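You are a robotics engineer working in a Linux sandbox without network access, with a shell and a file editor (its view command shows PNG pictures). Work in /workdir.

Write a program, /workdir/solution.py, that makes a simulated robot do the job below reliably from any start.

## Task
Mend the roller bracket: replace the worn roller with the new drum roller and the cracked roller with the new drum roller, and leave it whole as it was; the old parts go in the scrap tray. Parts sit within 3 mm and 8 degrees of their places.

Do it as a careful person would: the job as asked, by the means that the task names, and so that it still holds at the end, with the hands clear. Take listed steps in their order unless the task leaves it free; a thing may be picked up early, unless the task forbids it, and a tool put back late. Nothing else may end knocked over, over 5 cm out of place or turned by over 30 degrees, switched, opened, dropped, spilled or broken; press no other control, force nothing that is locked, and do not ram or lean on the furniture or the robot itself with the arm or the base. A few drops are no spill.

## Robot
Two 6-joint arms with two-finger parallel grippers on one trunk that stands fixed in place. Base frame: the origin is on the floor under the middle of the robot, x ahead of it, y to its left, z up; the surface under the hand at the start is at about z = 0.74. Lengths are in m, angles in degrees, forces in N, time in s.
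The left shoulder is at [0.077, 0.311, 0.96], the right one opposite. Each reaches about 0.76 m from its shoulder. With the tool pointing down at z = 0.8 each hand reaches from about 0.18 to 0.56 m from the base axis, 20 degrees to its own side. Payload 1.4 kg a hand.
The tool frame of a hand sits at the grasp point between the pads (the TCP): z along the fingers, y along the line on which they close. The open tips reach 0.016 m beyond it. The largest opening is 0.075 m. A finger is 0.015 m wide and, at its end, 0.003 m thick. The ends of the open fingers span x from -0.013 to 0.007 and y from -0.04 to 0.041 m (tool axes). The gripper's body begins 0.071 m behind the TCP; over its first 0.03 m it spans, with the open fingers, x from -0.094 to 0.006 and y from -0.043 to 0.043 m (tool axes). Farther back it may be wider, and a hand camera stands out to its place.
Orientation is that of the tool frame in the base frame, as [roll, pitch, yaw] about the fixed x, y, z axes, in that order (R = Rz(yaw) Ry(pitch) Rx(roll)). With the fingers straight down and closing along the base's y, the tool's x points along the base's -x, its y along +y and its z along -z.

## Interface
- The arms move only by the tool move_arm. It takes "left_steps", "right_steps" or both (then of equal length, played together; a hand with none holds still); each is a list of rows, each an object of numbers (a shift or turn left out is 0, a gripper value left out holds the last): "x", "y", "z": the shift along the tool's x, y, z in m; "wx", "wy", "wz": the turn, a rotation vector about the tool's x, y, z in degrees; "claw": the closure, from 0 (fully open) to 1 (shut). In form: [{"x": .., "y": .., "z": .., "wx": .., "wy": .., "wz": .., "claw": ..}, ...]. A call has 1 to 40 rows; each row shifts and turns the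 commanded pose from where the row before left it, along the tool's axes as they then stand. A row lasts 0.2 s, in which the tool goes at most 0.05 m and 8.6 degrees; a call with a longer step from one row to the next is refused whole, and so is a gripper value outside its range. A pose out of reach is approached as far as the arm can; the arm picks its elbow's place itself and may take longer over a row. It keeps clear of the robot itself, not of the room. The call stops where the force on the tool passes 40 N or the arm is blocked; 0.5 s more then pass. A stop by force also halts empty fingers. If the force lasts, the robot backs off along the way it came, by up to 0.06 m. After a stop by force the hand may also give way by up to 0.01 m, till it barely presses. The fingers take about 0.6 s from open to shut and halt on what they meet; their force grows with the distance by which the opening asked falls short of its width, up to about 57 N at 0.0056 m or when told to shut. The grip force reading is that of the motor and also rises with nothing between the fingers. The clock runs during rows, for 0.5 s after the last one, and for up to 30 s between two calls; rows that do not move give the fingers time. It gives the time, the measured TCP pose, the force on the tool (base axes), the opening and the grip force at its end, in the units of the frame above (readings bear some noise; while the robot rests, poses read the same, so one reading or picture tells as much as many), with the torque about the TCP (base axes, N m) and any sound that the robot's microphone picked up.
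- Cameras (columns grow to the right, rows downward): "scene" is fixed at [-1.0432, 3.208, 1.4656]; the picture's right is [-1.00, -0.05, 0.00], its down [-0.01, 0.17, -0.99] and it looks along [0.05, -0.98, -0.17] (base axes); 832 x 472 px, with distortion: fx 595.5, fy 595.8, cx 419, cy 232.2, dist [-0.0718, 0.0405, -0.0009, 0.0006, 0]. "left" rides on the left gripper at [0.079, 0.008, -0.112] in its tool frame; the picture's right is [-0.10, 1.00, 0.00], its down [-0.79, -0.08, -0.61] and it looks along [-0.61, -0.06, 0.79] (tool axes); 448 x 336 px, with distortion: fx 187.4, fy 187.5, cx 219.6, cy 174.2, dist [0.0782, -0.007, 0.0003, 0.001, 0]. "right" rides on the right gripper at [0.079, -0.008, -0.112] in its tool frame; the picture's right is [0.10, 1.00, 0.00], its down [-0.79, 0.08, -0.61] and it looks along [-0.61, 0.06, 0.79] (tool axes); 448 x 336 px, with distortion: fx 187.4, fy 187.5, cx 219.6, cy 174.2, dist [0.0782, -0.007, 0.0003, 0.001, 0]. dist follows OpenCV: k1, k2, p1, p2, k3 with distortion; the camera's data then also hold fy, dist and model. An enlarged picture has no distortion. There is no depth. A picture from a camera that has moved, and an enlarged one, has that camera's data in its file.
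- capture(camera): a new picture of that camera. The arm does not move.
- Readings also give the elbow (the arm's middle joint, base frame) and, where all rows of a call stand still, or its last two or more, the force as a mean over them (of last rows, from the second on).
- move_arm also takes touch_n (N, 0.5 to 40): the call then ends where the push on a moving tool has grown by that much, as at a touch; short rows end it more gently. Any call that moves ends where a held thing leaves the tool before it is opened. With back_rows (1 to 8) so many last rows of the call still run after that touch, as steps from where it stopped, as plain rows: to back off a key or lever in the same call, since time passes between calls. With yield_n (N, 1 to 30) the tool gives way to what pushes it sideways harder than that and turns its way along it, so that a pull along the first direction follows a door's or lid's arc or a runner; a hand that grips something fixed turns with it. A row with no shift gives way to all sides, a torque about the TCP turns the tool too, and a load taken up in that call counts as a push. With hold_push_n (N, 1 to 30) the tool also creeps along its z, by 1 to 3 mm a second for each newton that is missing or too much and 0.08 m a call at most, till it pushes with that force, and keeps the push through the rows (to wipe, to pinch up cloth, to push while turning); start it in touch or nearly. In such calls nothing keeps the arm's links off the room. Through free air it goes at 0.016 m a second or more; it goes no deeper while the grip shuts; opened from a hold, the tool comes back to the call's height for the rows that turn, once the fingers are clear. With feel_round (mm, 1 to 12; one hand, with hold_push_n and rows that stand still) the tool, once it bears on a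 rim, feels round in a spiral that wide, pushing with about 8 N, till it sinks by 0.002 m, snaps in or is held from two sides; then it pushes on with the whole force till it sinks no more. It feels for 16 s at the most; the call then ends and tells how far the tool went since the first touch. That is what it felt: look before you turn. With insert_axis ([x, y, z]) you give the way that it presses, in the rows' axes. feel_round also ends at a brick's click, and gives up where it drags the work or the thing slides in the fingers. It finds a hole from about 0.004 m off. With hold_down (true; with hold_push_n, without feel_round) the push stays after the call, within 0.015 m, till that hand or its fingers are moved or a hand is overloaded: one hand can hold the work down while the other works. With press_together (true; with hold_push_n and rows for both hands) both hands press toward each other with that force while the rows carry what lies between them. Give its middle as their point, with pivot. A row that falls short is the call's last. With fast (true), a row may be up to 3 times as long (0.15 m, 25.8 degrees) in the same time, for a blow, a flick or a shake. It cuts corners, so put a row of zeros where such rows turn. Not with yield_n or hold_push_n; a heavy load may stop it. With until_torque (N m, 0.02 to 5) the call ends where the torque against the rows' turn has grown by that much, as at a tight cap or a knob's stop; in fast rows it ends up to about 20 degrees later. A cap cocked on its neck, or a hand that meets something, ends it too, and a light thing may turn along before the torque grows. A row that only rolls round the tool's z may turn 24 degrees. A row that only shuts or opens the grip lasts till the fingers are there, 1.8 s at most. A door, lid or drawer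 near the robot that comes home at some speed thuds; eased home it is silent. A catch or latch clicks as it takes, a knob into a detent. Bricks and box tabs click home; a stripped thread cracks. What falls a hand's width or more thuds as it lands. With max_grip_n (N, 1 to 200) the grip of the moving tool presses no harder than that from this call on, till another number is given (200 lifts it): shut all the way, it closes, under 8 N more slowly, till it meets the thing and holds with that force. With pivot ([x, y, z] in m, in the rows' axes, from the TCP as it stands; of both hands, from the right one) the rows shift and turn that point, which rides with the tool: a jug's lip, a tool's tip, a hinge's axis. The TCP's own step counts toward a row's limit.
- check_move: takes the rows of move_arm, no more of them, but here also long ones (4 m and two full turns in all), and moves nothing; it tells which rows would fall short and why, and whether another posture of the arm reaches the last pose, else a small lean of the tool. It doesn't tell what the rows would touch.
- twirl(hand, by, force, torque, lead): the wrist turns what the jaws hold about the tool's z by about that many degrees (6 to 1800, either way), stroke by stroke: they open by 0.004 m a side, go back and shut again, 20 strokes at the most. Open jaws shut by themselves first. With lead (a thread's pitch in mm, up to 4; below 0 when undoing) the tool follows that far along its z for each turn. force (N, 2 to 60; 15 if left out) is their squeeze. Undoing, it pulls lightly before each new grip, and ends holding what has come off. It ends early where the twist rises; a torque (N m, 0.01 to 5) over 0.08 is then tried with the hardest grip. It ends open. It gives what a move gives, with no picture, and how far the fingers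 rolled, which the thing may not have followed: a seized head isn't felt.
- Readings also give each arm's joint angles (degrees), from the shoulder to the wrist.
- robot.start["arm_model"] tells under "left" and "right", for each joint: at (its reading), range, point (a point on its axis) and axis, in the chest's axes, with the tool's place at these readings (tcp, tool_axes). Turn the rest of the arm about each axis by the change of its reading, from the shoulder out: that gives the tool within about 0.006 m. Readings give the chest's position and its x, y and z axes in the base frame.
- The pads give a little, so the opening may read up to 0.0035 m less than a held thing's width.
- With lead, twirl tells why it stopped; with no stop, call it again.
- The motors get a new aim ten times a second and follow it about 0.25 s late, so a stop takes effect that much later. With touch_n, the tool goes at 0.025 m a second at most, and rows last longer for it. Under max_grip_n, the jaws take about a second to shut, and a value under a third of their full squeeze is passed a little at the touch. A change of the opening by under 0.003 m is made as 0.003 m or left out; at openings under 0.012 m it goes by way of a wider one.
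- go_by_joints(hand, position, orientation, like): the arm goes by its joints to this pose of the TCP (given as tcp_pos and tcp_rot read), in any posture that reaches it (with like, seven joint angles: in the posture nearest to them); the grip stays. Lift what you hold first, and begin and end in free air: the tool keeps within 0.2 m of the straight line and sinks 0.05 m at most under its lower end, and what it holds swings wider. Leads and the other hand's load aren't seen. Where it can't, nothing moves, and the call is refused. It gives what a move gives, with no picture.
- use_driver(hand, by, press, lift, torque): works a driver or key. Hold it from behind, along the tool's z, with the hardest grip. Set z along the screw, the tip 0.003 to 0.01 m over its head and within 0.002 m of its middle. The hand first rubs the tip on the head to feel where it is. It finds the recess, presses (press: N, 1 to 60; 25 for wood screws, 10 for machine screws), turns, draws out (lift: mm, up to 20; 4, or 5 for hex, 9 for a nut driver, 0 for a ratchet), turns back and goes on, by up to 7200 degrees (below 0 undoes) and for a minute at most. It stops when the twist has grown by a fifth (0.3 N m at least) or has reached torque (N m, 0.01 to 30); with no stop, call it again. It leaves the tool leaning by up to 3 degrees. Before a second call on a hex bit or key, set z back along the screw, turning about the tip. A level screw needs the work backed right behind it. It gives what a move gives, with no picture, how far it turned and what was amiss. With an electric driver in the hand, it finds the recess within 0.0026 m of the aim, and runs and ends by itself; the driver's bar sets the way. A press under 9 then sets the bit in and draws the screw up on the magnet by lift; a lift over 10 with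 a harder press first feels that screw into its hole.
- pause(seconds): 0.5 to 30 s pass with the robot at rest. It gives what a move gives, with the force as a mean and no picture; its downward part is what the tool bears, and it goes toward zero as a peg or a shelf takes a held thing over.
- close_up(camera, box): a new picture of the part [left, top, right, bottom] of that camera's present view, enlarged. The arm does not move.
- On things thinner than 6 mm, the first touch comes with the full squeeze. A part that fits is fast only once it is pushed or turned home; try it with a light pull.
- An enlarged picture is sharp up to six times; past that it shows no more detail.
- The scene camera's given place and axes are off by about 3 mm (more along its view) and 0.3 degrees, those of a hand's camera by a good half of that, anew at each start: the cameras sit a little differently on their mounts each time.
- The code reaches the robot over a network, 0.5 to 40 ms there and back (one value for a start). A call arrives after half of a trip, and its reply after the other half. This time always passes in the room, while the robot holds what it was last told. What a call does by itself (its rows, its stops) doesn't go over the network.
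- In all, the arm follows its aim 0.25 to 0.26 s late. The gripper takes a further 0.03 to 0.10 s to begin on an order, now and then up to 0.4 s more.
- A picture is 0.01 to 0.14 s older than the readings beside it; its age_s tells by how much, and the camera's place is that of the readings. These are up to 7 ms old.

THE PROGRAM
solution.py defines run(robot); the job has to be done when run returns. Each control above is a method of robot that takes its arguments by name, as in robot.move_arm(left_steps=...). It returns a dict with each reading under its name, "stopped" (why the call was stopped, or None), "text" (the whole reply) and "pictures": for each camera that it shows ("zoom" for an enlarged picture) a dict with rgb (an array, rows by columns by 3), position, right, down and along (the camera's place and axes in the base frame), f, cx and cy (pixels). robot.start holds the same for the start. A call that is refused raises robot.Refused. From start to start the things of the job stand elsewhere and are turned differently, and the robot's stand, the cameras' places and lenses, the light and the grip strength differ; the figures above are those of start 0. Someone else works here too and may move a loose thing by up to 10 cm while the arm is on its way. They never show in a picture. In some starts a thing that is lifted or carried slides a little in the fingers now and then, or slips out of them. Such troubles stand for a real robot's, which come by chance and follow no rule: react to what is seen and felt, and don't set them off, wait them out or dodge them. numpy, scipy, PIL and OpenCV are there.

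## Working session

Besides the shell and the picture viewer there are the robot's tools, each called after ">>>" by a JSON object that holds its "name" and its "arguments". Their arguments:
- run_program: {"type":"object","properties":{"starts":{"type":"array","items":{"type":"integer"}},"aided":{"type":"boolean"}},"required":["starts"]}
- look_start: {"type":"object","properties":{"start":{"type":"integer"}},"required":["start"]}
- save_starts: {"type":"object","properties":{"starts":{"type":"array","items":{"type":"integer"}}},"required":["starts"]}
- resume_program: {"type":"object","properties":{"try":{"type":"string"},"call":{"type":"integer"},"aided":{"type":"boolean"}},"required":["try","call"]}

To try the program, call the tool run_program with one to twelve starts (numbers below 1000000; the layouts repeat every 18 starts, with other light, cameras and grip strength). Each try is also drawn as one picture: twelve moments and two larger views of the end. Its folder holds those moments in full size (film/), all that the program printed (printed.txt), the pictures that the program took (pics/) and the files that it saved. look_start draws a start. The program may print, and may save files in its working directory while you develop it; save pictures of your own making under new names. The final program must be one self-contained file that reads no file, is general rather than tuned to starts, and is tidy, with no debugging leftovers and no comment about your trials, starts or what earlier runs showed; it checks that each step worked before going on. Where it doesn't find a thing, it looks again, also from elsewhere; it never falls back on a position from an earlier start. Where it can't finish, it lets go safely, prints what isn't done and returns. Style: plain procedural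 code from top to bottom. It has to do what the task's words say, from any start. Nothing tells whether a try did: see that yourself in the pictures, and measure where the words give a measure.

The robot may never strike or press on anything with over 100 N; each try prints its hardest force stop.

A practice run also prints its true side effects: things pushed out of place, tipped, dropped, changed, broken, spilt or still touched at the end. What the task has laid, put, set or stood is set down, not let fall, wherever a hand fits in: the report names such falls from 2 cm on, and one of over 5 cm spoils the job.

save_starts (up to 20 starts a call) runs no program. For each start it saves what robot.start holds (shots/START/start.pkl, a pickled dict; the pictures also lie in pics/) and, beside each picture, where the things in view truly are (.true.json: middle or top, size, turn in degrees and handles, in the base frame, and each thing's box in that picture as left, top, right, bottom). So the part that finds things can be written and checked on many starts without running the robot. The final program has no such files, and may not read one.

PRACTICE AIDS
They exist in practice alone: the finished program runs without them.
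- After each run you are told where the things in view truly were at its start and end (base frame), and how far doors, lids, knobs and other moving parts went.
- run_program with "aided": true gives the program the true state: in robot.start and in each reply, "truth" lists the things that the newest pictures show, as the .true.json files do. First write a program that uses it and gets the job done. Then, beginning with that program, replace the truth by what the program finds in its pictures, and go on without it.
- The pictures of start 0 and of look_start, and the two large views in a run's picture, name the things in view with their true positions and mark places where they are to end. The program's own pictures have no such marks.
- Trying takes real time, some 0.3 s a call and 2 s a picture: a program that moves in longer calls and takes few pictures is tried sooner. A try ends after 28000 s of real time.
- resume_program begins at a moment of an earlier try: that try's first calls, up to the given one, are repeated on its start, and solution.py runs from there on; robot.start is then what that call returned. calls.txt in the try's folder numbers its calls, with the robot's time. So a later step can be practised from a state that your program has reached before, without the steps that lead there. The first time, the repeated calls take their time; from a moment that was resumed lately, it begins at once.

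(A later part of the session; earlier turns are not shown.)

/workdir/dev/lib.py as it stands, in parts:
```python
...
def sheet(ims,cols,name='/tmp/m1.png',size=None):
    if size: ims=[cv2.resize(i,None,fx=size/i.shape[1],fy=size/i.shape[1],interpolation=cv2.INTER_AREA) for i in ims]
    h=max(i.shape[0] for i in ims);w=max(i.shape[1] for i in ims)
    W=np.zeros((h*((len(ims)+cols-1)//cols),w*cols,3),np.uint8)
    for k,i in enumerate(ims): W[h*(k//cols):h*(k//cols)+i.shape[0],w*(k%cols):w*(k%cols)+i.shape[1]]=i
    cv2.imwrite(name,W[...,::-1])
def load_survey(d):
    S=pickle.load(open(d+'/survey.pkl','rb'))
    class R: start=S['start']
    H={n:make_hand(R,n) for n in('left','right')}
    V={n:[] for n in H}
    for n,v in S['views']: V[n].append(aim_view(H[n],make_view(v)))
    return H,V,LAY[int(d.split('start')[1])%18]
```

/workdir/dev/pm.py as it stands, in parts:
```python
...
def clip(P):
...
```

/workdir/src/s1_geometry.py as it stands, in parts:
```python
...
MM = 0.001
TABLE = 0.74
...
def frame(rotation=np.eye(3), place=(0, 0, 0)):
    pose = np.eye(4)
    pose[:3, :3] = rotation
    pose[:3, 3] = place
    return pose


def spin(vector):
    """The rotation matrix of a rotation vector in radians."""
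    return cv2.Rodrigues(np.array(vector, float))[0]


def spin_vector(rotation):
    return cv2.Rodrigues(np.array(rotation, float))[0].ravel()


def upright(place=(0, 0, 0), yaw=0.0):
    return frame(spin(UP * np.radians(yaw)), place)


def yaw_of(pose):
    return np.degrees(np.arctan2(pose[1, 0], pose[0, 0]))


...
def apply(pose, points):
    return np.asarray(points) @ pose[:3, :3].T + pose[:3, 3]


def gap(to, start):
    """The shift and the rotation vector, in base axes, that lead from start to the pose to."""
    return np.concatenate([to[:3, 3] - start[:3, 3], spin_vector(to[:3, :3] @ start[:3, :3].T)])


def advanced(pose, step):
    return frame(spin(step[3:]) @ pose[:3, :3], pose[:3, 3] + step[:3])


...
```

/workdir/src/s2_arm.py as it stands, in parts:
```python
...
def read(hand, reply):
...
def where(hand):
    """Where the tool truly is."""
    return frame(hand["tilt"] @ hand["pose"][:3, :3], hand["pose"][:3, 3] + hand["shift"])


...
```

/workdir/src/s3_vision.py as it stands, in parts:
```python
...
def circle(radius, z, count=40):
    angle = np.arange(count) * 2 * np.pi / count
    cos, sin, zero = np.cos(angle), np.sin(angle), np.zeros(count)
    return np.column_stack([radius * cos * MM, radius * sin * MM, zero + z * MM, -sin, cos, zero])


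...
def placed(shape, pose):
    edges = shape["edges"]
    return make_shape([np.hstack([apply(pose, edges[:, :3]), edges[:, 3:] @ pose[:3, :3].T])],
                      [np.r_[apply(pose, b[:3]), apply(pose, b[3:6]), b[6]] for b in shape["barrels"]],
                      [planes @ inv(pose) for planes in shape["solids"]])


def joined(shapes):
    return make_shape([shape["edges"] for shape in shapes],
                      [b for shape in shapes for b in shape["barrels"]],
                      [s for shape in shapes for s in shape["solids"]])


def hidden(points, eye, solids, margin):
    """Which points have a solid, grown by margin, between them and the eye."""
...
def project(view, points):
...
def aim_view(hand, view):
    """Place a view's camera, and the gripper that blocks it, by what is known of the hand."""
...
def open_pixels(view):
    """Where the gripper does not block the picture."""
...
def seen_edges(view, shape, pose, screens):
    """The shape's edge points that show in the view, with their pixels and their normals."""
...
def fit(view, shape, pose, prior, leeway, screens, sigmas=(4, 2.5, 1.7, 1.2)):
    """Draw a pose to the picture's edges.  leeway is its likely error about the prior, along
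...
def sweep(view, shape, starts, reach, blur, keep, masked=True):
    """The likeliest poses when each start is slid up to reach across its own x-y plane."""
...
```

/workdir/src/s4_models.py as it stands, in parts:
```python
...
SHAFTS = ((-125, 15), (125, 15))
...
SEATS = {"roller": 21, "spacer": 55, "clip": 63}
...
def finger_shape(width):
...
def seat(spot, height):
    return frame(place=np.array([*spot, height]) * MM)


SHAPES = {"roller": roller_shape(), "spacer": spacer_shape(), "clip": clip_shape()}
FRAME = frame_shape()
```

View /tmp/m1.png

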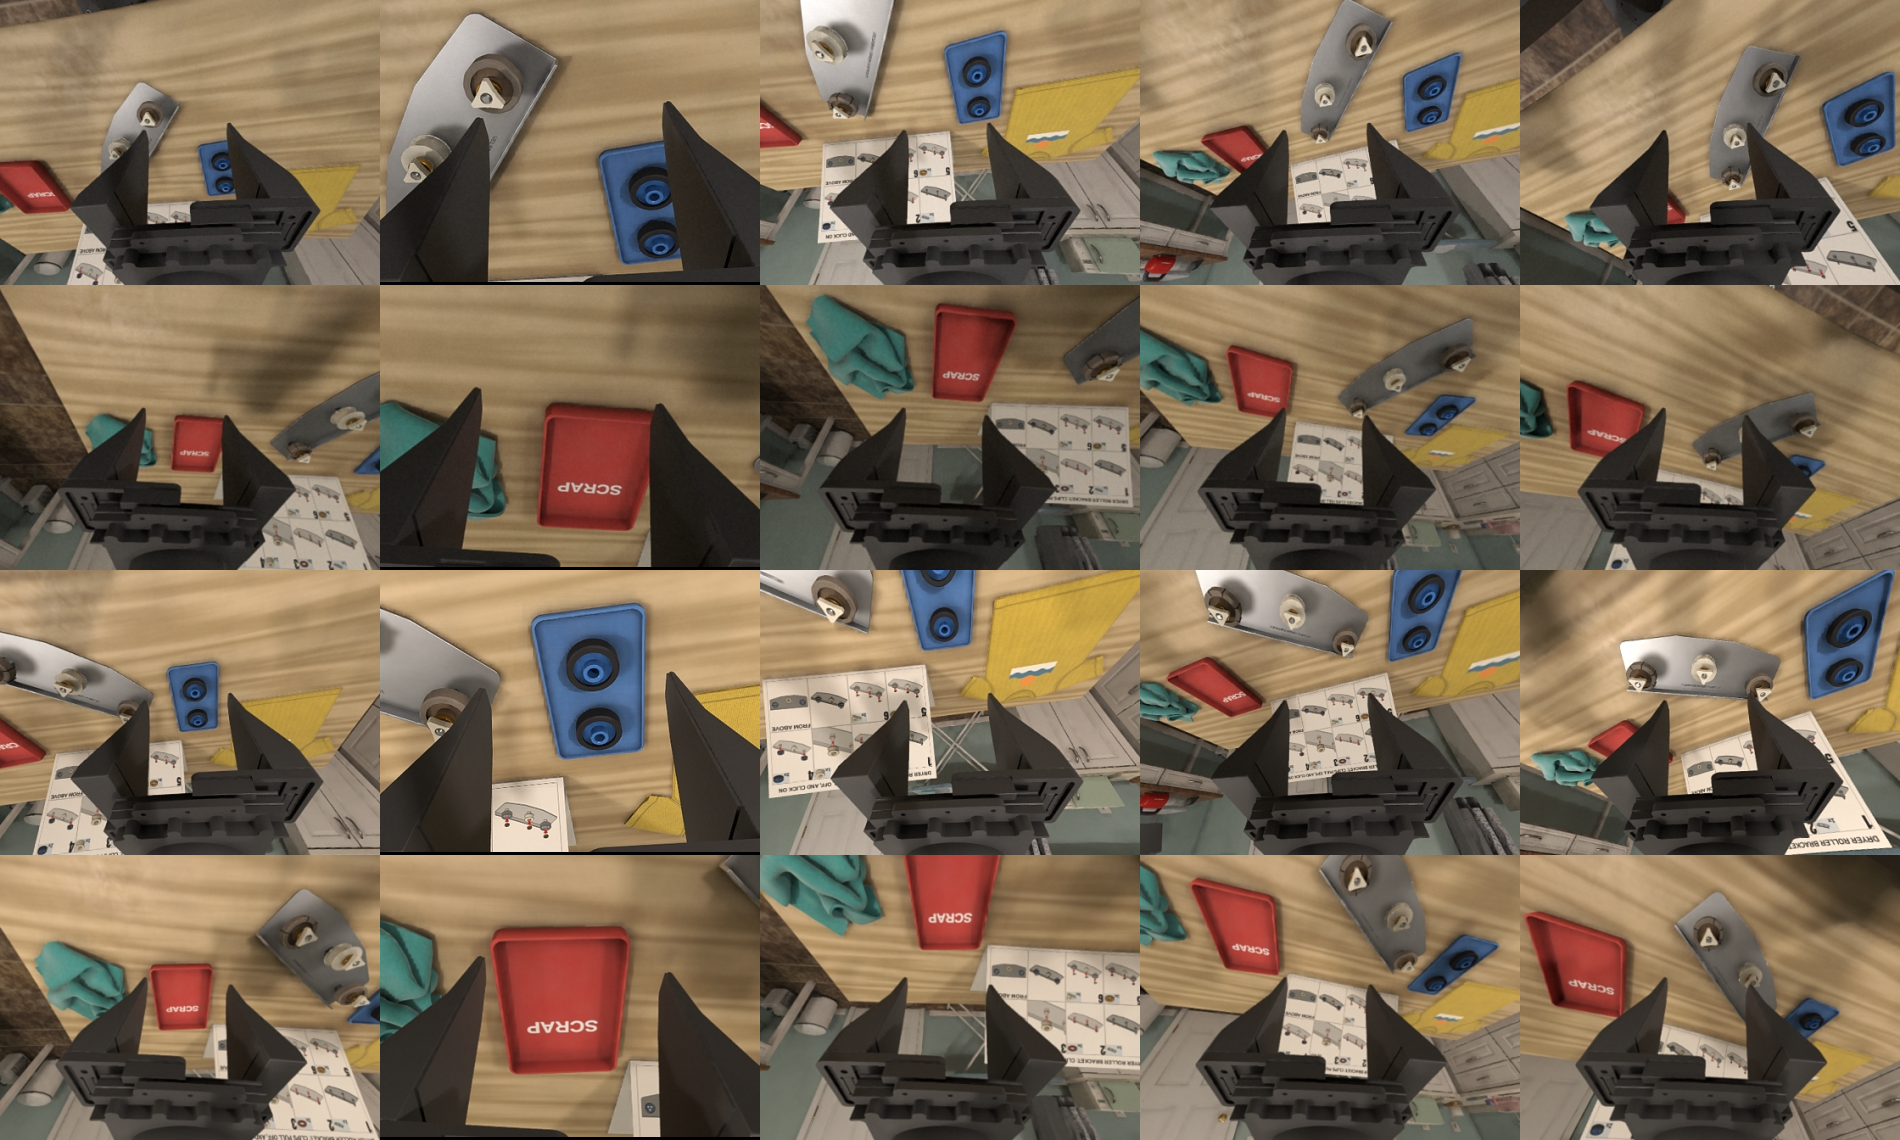

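```bash
cd /workdir/src
cat > s5_survey.py <<'E'
# ------------------------------------------------------------------------------------ finding

GRID = 0.005
CELLS = np.stack(np.meshgrid(np.arange(0.1, 0.85, GRID), np.arange(-0.6, 0.7, GRID), indexing="ij"), -1)
TRAY_SIZE = np.array([0.21, 0.15])
TRAY_RIM = 0.03
TRAY_FLOOR = 0.004


def bracket_shape(world):
    """The bracket with the parts that are on its shafts."""
    return joined([FRAME] + [placed(SHAPES[part["kind"]], part["on_bracket"])
                             for part in world["parts"] if part["on_bracket"] is not None])


def best_fit(view, shape, starts, leeway, screens, sigmas=(4, 2.5, 1.7, 1.2)):
    fits = [fit(view, shape, start, start, leeway, screens, sigmas) for start in starts]
    return max(fits, key=lambda entry: entry[1], default=(None, 0.0))


def calibrate_mount(hand, view):
    """Find from the fingertips where the camera really sits.  Tells whether they were found."""
    shape, tool = finger_shape(view["width"]), view["tool"]
    starts = [tool @ frame(place=(x * MM, y * MM, 0)) for x in (-3, 0, 3) for y in (-3, 0, 3)]
    pose, score = best_fit(view, shape, starts, (3, 3, 3, 0.01, 0.01, 0.01), (), (5, 4, 3, 2, 1.5, 1.2))
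    if score > 0.4:
        hand["mount"] = hand["mount"] + (inv(tool) @ pose)[:3, 3]
    return score > 0.4


def search_bracket(world, view, yaws):
    """The bracket's best pose in a whole picture, wherever on the table it stands."""
    shape = bracket_shape(world)
    starts = [upright((x, y, TABLE), yaw) for x in (0.35, 0.5) for y in (-0.05, 0.1, 0.25) for yaw in yaws]
    return best_fit(view, shape, sweep(view, shape, starts, 0.08, 5, 8), (30, 30, 20, 4, 4, 8),
                    view["screens"], (5, 4, 3, 2, 1.5, 1.2))


def refind_bracket(world, view, reach=0.05):
    shape, pose = bracket_shape(world), world["bracket"]
    starts = [pose @ upright(yaw=yaw) for yaw in (-5, 0, 5)]
    return best_fit(view, shape, sweep(view, shape, starts, reach, 5, 4), (20, 20, 15, 4, 4, 6),
                    view["screens"], (5, 4, 3, 2, 1.5, 1.2))


def calibrate_hands(world, sightings):
    """Solve for the bracket's place and each hand's tilt and shift from sightings of it."""
    hands = list(world["hands"].values())

    def errors(x):
        bracket = upright((x[0], x[1], TABLE), x[2])
        out = [x[3:] / np.tile([0.006] * 3 + [0.05] * 3, 2)]
        for hand, view, pose in sightings:
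            own = x[3:9] if hand is hands[0] else x[9:]
            seen = advanced(view["read"], own) @ inv(view["tool"]) @ pose
            out.append(gap(seen, bracket) / ([0.002] * 3 + [0.008] * 3))
        return np.concatenate(out)

    start = np.r_[world["bracket"][:2, 3], yaw_of(world["bracket"]), np.zeros(12)]
    x = least_squares(errors, start, loss="soft_l1", x_scale="jac").x
    world["bracket"] = upright((x[0], x[1], TABLE), x[2])
    for hand, own in zip(hands, (x[3:9], x[9:])):
        hand["shift"], hand["tilt"] = own[:3], spin(own[3:])


def top_view(view, height):
    """The view's tone over the table's cells at this height, and which of the cells it shows."""
    points = np.dstack([CELLS, np.full(CELLS.shape[:2], height)])
    pixels = project(view, points).astype(np.float32)
    ahead = (points - view["frame"][:3, 3]) @ view["frame"][:3, 2] > 0.05
    shown = cv2.remap(open_pixels(view), pixels[..., 0], pixels[..., 1], cv2.INTER_NEAREST) * ahead
    return cv2.remap(view["tone"], pixels[..., 0], pixels[..., 1], cv2.INTER_LINEAR), shown > 0


def wood_tone(view):
    """The tone of the bare table in this view: the commonest among the warm ones."""
    tone, shown = top_view(view, TABLE)
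    tones = tone[shown]
    warm = tones[(tones[:, 1] > 0.2) & (tones[:, 2] < 0.3)]
    return np.median(warm if len(warm) > 20 else view["tone"].reshape(-1, 3), axis=0)


def search_tray(views):
    """The pose of the red scrap tray, x along its length, or None."""
    votes = np.zeros(CELLS.shape[:2], np.float32)
    for view in views:
        tone, shown = top_view(view, TABLE + 0.8 * TRAY_RIM)
        off = tone - wood_tone(view)
        votes += shown * np.where((off[..., 2] > 0.4) & (off[..., 1] > 0), 1, -1)
    offsets = np.stack(np.meshgrid(*[np.arange(-30, 31) * GRID] * 2, indexing="ij"), -1)
    best, pose = 0, None
    for yaw in range(-90, 90, 3):
        out = (np.abs(offsets @ upright(yaw=yaw)[:2, :2]) - TRAY_SIZE / 2).max(-1)
        pattern = np.where(out < 0, 1, np.where(out < 0.015, -1, 0)).astype(np.float32)
        score = cv2.filter2D(np.sign(votes), -1, pattern, borderType=cv2.BORDER_CONSTANT) / np.abs(pattern).sum()
        if score.max() > best:
            best = score.max()
            pose = upright((*CELLS[np.unravel_index(score.argmax(), score.shape)], TABLE), yaw)
    return pose if best > 0.6 else None


def bare_table(views):
    """For each cell, how far it is to anything that was not seen to be bare table."""
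    votes = np.zeros(CELLS.shape[:2])
    for view in views:
        tone, shown = top_view(view, TABLE)
        off = tone - wood_tone(view)
        bare = (np.abs(off[..., 1]) < 0.36) & (np.abs(off[..., 2]) < 0.13) & (off[..., 0] > -0.7)
        votes += shown * np.where(bare, 1, -1)
    bare = cv2.medianBlur((votes > 0).astype(np.uint8), 3)
    return cv2.distanceTransform(np.pad(bare, 1), cv2.DIST_L2, 5)[1:-1, 1:-1] * GRID


def tone_on(view, shape, pose, points):
    """The middling tone at those of a shape's own points that the view shows."""
    points = np.asarray(points)[:, :3]
    eye = view["frame"][:3, 3]
    shown = ~hidden(points, apply(inv(pose), eye), shape["solids"], -0.0005)
    shown &= ~hidden(apply(pose, points), eye, view["screens"], 0.001)
    if not shown.any():
        return np.full(3, np.nan)
    pixels = project(view, apply(pose, points[shown])).astype(np.float32)[None]
    return np.median(cv2.remap(view["tone"], pixels[..., 0], pixels[..., 1], cv2.INTER_LINEAR)[0], axis=0)


def is_blue(view, pose):
    """Whether the roller at pose has the blue hub of a new one."""
    return tone_on(view, SHAPES["roller"], pose, circle(9, 34, 16))[1] < -0.3


def search_spares(views):
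    """The poses of the new rollers that these whole pictures show, the surest first."""
    shape = SHAPES["roller"]
    found = []
    for view in views:
        tone, shown = top_view(view, TABLE + 0.03)
        blue = CELLS[shown & (tone[..., 1] < -0.3)]
        tiles = np.unique(np.round(blue / 0.06), axis=0) * 0.06
        starts = [upright((x, y, TABLE + TRAY_FLOOR)) for x, y in tiles]
        for start in sweep(view, shape, starts, 0.035, 3, 6):
            pose, score = fit(view, shape, start, start, (10, 10, 3, 1, 1, 0.1), view["screens"], (2, 1.5, 1.2))
            tyre = tone_on(view, shape, pose, circle(25, 27, 16))
            hub = tone_on(view, shape, pose, circle(9, 34, 16))
            if score > 0.35 and is_blue(view, pose) and tyre[1] > hub[1] + 0.3:
                found.append((score, pose))
    spares = []
    for _, pose in sorted(found, key=lambda entry: -entry[0]):
        if all(norm(pose[:2, 3] - other[:2, 3]) > 0.05 for other in spares):
            spares.append(pose)
    return spares


E
cat > /tmp/t.py <<'E'
exec(open('/workdir/dev/lib.py').read())
ims=[]
for d in sorted(glob.glob('/workdir/runs/011_start*')):
    H,V,L=load_survey(d); t0=time.time()
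    W=dict(hands=H,parts=[dict(kind=k,on_bracket=seat(s,z)) for s in SHAFTS for k,z in SEATS.items()])
    for n,h in H.items():
        ok=calibrate_mount(h,V[n].pop(1)); print(n,ok,h['mount']*1000,end=' ')
        for v in V[n]: aim_view(h,v)
    b=[t for t in L if t['name']=='roller bracket'][0]; print(d[-2:],b['centre'],b['yaw'])
    F=[]
    for i in(2,3):
        p,s=search_bracket(W,V['left'][i],range(-150,-20,8)); print('  ',i,p[:3,3]*1000,round(yaw_of(p),1),round(s,2),round(time.time()-t0,1)); F.append((s,p))
    p=max(F,key=lambda f:f[0])[1]; W['bracket']=upright((*p[:2,3],TABLE),yaw_of(p)); S=[]
    for n,h in H.items():
        for v in V[n]:
            p,s=refind_bracket(W,v); k=len(seen_edges(v,bracket_shape(W),p,v['screens'])[0]) if p is not None else 0; print(f'{s:.2f}/{k}',end=' ')
            if s>0.38 and k>250: S.append((h,v,p))
    calibrate_hands(W,S); print('\n   bracket err',(W['bracket'][:2,3]-b['centre'][:2])*1000,round(yaw_of(W['bracket'])-b['yaw'],1),[(h['shift']*1000,np.degrees(spin_vector(h['tilt']))) for h in H.values()])
    for h,v,p in S:
        T=inv(v['tool'])@p; aim_view(h,v); e=gap(v['tool']@T,W['bracket']); print('      ',h['name'],e[:3]*1000,np.degrees(e[3:]))
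    for n,h in H.items():
        for v in V[n]: aim_view(h,v)
    T=search_tray(V['right']); tr=[t for t in L if t['name'].startswith('scrap')][0]
    print('   tray',None if T is None else ((T[:2,3]-tr.get('top',tr.get('centre'))[:2])*1000,yaw_of(T)-tr['yaw']-90))
    sp=search_spares(V['left']); dr=np.array([t['centre'] for t in L if t['name']=='drum roller'])
    print('   spares',[min((p[:3,3]+[0,0,0.017]-dr)*1000,key=norm) for p in sp],round(time.time()-t0,1))
    B=bare_table(V['left']+V['right']); ims.append(cv2.resize(np.dstack([np.clip(B*3000,0,255),(B>0)*100,B*0]).astype(np.uint8)[::-1,::-1],None,fx=2,fy=2))
sheet(ims,3)
E
python3 /tmp/t.py 2>&1 | cut -c1-220 > /tmp/o.txt; head -36 /tmp/o.txt; grep -E "bracket err|tray|spares" /tmp/o.txt | cut -c1-130
```

```text
left True [ 0.6  -0.31  1.71] right True [1.79 0.08 1.33] 18 [0.467, 0.048, 0.777] -107.0
   2 [481.27  23.04 752.69] -106.3 0.55 2.2
   3 [434.87 333.16 705.78] -33.0 0.29 4.4
0.55/722 0.56/587 0.55/955 0.59/416 0.49/1034 0.60/248 0.49/1015 0.55/617 
   bracket err [ 4.41 -7.58] -1.8 [(array([3.3 , 1.62, 0.74]), array([ 1.92,  1.59, -2.27])), (array([-3.3 , -1.62, -0.57]), array([ 1.94,  0.35, -3.57]))]
       left [-1.4   4.02 -0.92] [0.3  0.05 0.12]
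       left [ 4.06 14.42 -0.81] [ 0.81 -1.6  -0.06]
       left [  1.03 -10.33   7.03] [-0.91 -0.01  0.22]
       left [ -5.68 -14.69  -0.43] [-1.34  1.14 -0.1 ]
       right [-1.95 -1.28 -5.17] [-0.2   1.03  0.25]
       right [ 8.25 -0.65  1.62] [ 0.22 -0.38 -0.64]
       right [-0.23  5.37  0.71] [0.36 0.02 0.  ]
   tray (array([-5., -5.]), np.float64(-4.0))
   spares [array([17.35,  7.72,  1.4 ]), array([  6.63, -25.02,  -4.4 ])] 8.2
left True [-0.46  2.05  3.3 ] right True [ 1.8  -1.72  0.87] 19 [0.479, 0.143, 0.777] -114.0
   2 [466.67 164.56 731.64] -112.9 0.6 2.0
   3 [466.89 162.52 736.18] -113.6 0.6 4.3
0.63/845 0.60/622 0.60/961 0.60/961 0.58/861 0.63/26 0.54/1021 0.64/446 
   bracket err [ 3.22 -5.16] -0.1 [(array([-1.38, -4.1 , -0.21]), array([-1.97, -3.75, -1.01])), (array([1.38, 4.1 , 3.94]), array([-0.24, -4.49,  2.18]))]
       left [-7.62 -3.15  1.42] [-0.38  1.57  0.1 ]
       left [-0.52 -4.89 -1.66] [-1.58  0.47  0.2 ]
       left [ 4.75  9.51 -2.07] [ 0.14 -0.59  0.26]
       left [0.8  9.63 2.58] [ 0.86 -0.03 -0.41]
       right [-1.23 10.22 13.94] [ 0.57 -0.64 -0.07]
       right [ 2.91 -0.87 -1.24] [-0.09  0.14 -0.15]
       right [-0.81 -2.42 -1.69] [-1.05  0.56  0.02]
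   tray (array([19., -5.]), np.float64(-1.0))
   spares [array([ -1.76, -10.42,  -3.54]), array([ 8.32,  4.39, -2.12])] 7.8
left True [ 1.27  0.15 -0.99] right True [ 2.81 -0.3  -0.43] 20 [0.477, 0.026, 0.777] -81.0
   2 [483.17  22.9  741.44] -82.0 0.54 2.1
   3 [474.53  14.73 740.94] -83.3 0.59 4.4
0.57/818 0.63/491 0.54/976 0.59/687 0.58/644 0.52/361 0.54/960 0.57/603 
   bracket err [2.24 1.43] 2.0 [(array([-5.71, -1.88,  1.71]), array([-0.33,  0.35,  3.3 ])), (array([5.71, 1.88, 2.7 ]), array([-1.75, -3.95, -0.28]))]
       left [-0.91  1.71 -2.43] [-0.26  1.18 -0.24]
       left [ 8.66  3.31 -3.93] [ 0.5  -1.    0.22]
       left [ 1.67 -0.97  2.87] [-0.54 -0.06  0.3 ]
   bracket err [ 4.41 -7.58] -1.8 [(array([3.3 , 1.62, 0.74]), array([ 1.92,  1.59, -2.27])), (array([-3.3 , -1.62, -0.57]), array
   tray (array([-5., -5.]), np.float64(-4.0))
   spares [array([17.35,  7.72,  1.4 ]), array([  6.63, -25.02,  -4.4 ])] 8.2
   bracket err [ 3.22 -5.16] -0.1 [(array([-1.38, -4.1 , -0.21]), array([-1.97, -3.75, -1.01])), (array([1.38, 4.1 , 3.94]), array
   tray (array([19., -5.]), np.float64(-1.0))
   spares [array([ -1.76, -10.42,  -3.54]), array([ 8.32,  4.39, -2.12])] 7.8
   bracket err [2.24 1.43] 2.0 [(array([-5.71, -1.88,  1.71]), array([-0.33,  0.35,  3.3 ])), (array([5.71, 1.88, 2.7 ]), array([-
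   tray (array([5., 5.]), np.float64(3.0))
   spares [array([-0.09,  8.14, -2.1 ]), array([ 3.  , 11.57, -0.85])] 8.0
   bracket err [ 2.75 -4.46] -0.6 [(array([ 2.66,  0.35, -0.67]), array([ 1.07,  3.47, -3.29])), (array([-2.66, -0.35, -2.34]), ar
   tray (array([-2.,  0.]), np.float64(1.0))
   spares [array([13.38,  5.68, -0.74]), array([10.27,  5.03,  1.02])] 7.9
   bracket err [ 3.74 -1.33] -2.3 [(array([ 3.15, -0.82,  2.6 ]), array([ 0.97, -3.66, -4.51])), (array([-3.15,  0.82,  1.01]), ar
   tray (array([-10.,  -9.]), np.float64(-1.0))
   spares [array([16.5 ,  2.58,  0.18]), array([14.74,  5.68,  1.2 ])] 7.7
   bracket err [ 3.27 -1.99] -0.6 [(array([1.38, 1.95, 1.14]), array([ 1.11,  0.9 , -1.85])), (array([-1.38, -1.95,  0.55]), array
   tray (array([-1.,  1.]), np.float64(-2.0))
   spares [array([11.52,  7.28,  1.21]), array([  2.44, -13.45,  -3.45])] 8.4
   bracket err [2.34 3.77] -0.1 [(array([-1.81, -5.28,  2.06]), array([-0.55, -3.64, -2.41])), (array([1.81, 5.28, 0.22]), array([
   tray (array([0., 5.]), np.float64(-3.0))
   spares [array([9.75, 7.95, 1.55]), array([6.69, 6.67, 3.07])] 8.3
   bracket err [ 1.78 -4.19] -0.1 [(array([0.06, 1.9 , 0.35]), array([-0.85,  2.42,  1.04])), (array([-0.06, -1.9 ,  0.71]), array
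   tray (array([ 0., -7.]), np.float64(-2.0))
   spares [array([ 4.02, 12.68,  1.31]), array([12.13,  2.02, -1.02])] 8.0
   bracket err [-1.18  4.4 ] 0.6 [(array([-4.09,  0.94,  1.16]), array([-0.87, -2.79,  3.81])), (array([ 4.09, -0.94, -0.24]), arr
   tray (array([8., 4.]), np.float64(-1.0))
   spares [array([-2.25,  3.86, -3.13]), array([-5.25, -6.76, -2.62])] 8.0
   bracket err [3.67 5.01] -0.2 [(array([-0.99, -2.15,  2.49]), array([ 1.7 , -3.92,  0.5 ])), (array([0.99, 2.15, 0.86]), array([
   tray (array([5., 5.]), np.float64(-3.0))
   spares [array([ 2.09,  8.27, -1.7 ]), array([ 0.2 ,  7.59, -0.1 ])] 7.6
   bracket err [5.71 3.04] 0.4 [(array([-0.48,  0.23,  0.6 ]), array([-0.96, -3.06,  1.31])), (array([ 0.48, -0.23, -4.75]), array
   tray (array([10.,  5.]), np.float64(-3.0))
   spares [array([ 9.6 ,  9.1 , -2.28]), array([ 7.33, 10.61, -2.94])] 7.2
   bracket err [ 4.69 -1.86] -1.5 [(array([ 1.98, -1.72,  1.13]), array([ 0.88, -3.78, -2.15])), (array([-1.98,  1.72, -0.13]), ar
   tray (array([2., 1.]), np.float64(0.0))
   spares [array([11.79,  1.6 , -1.09]), array([13.61, -0.34, -1.63])] 7.7
```

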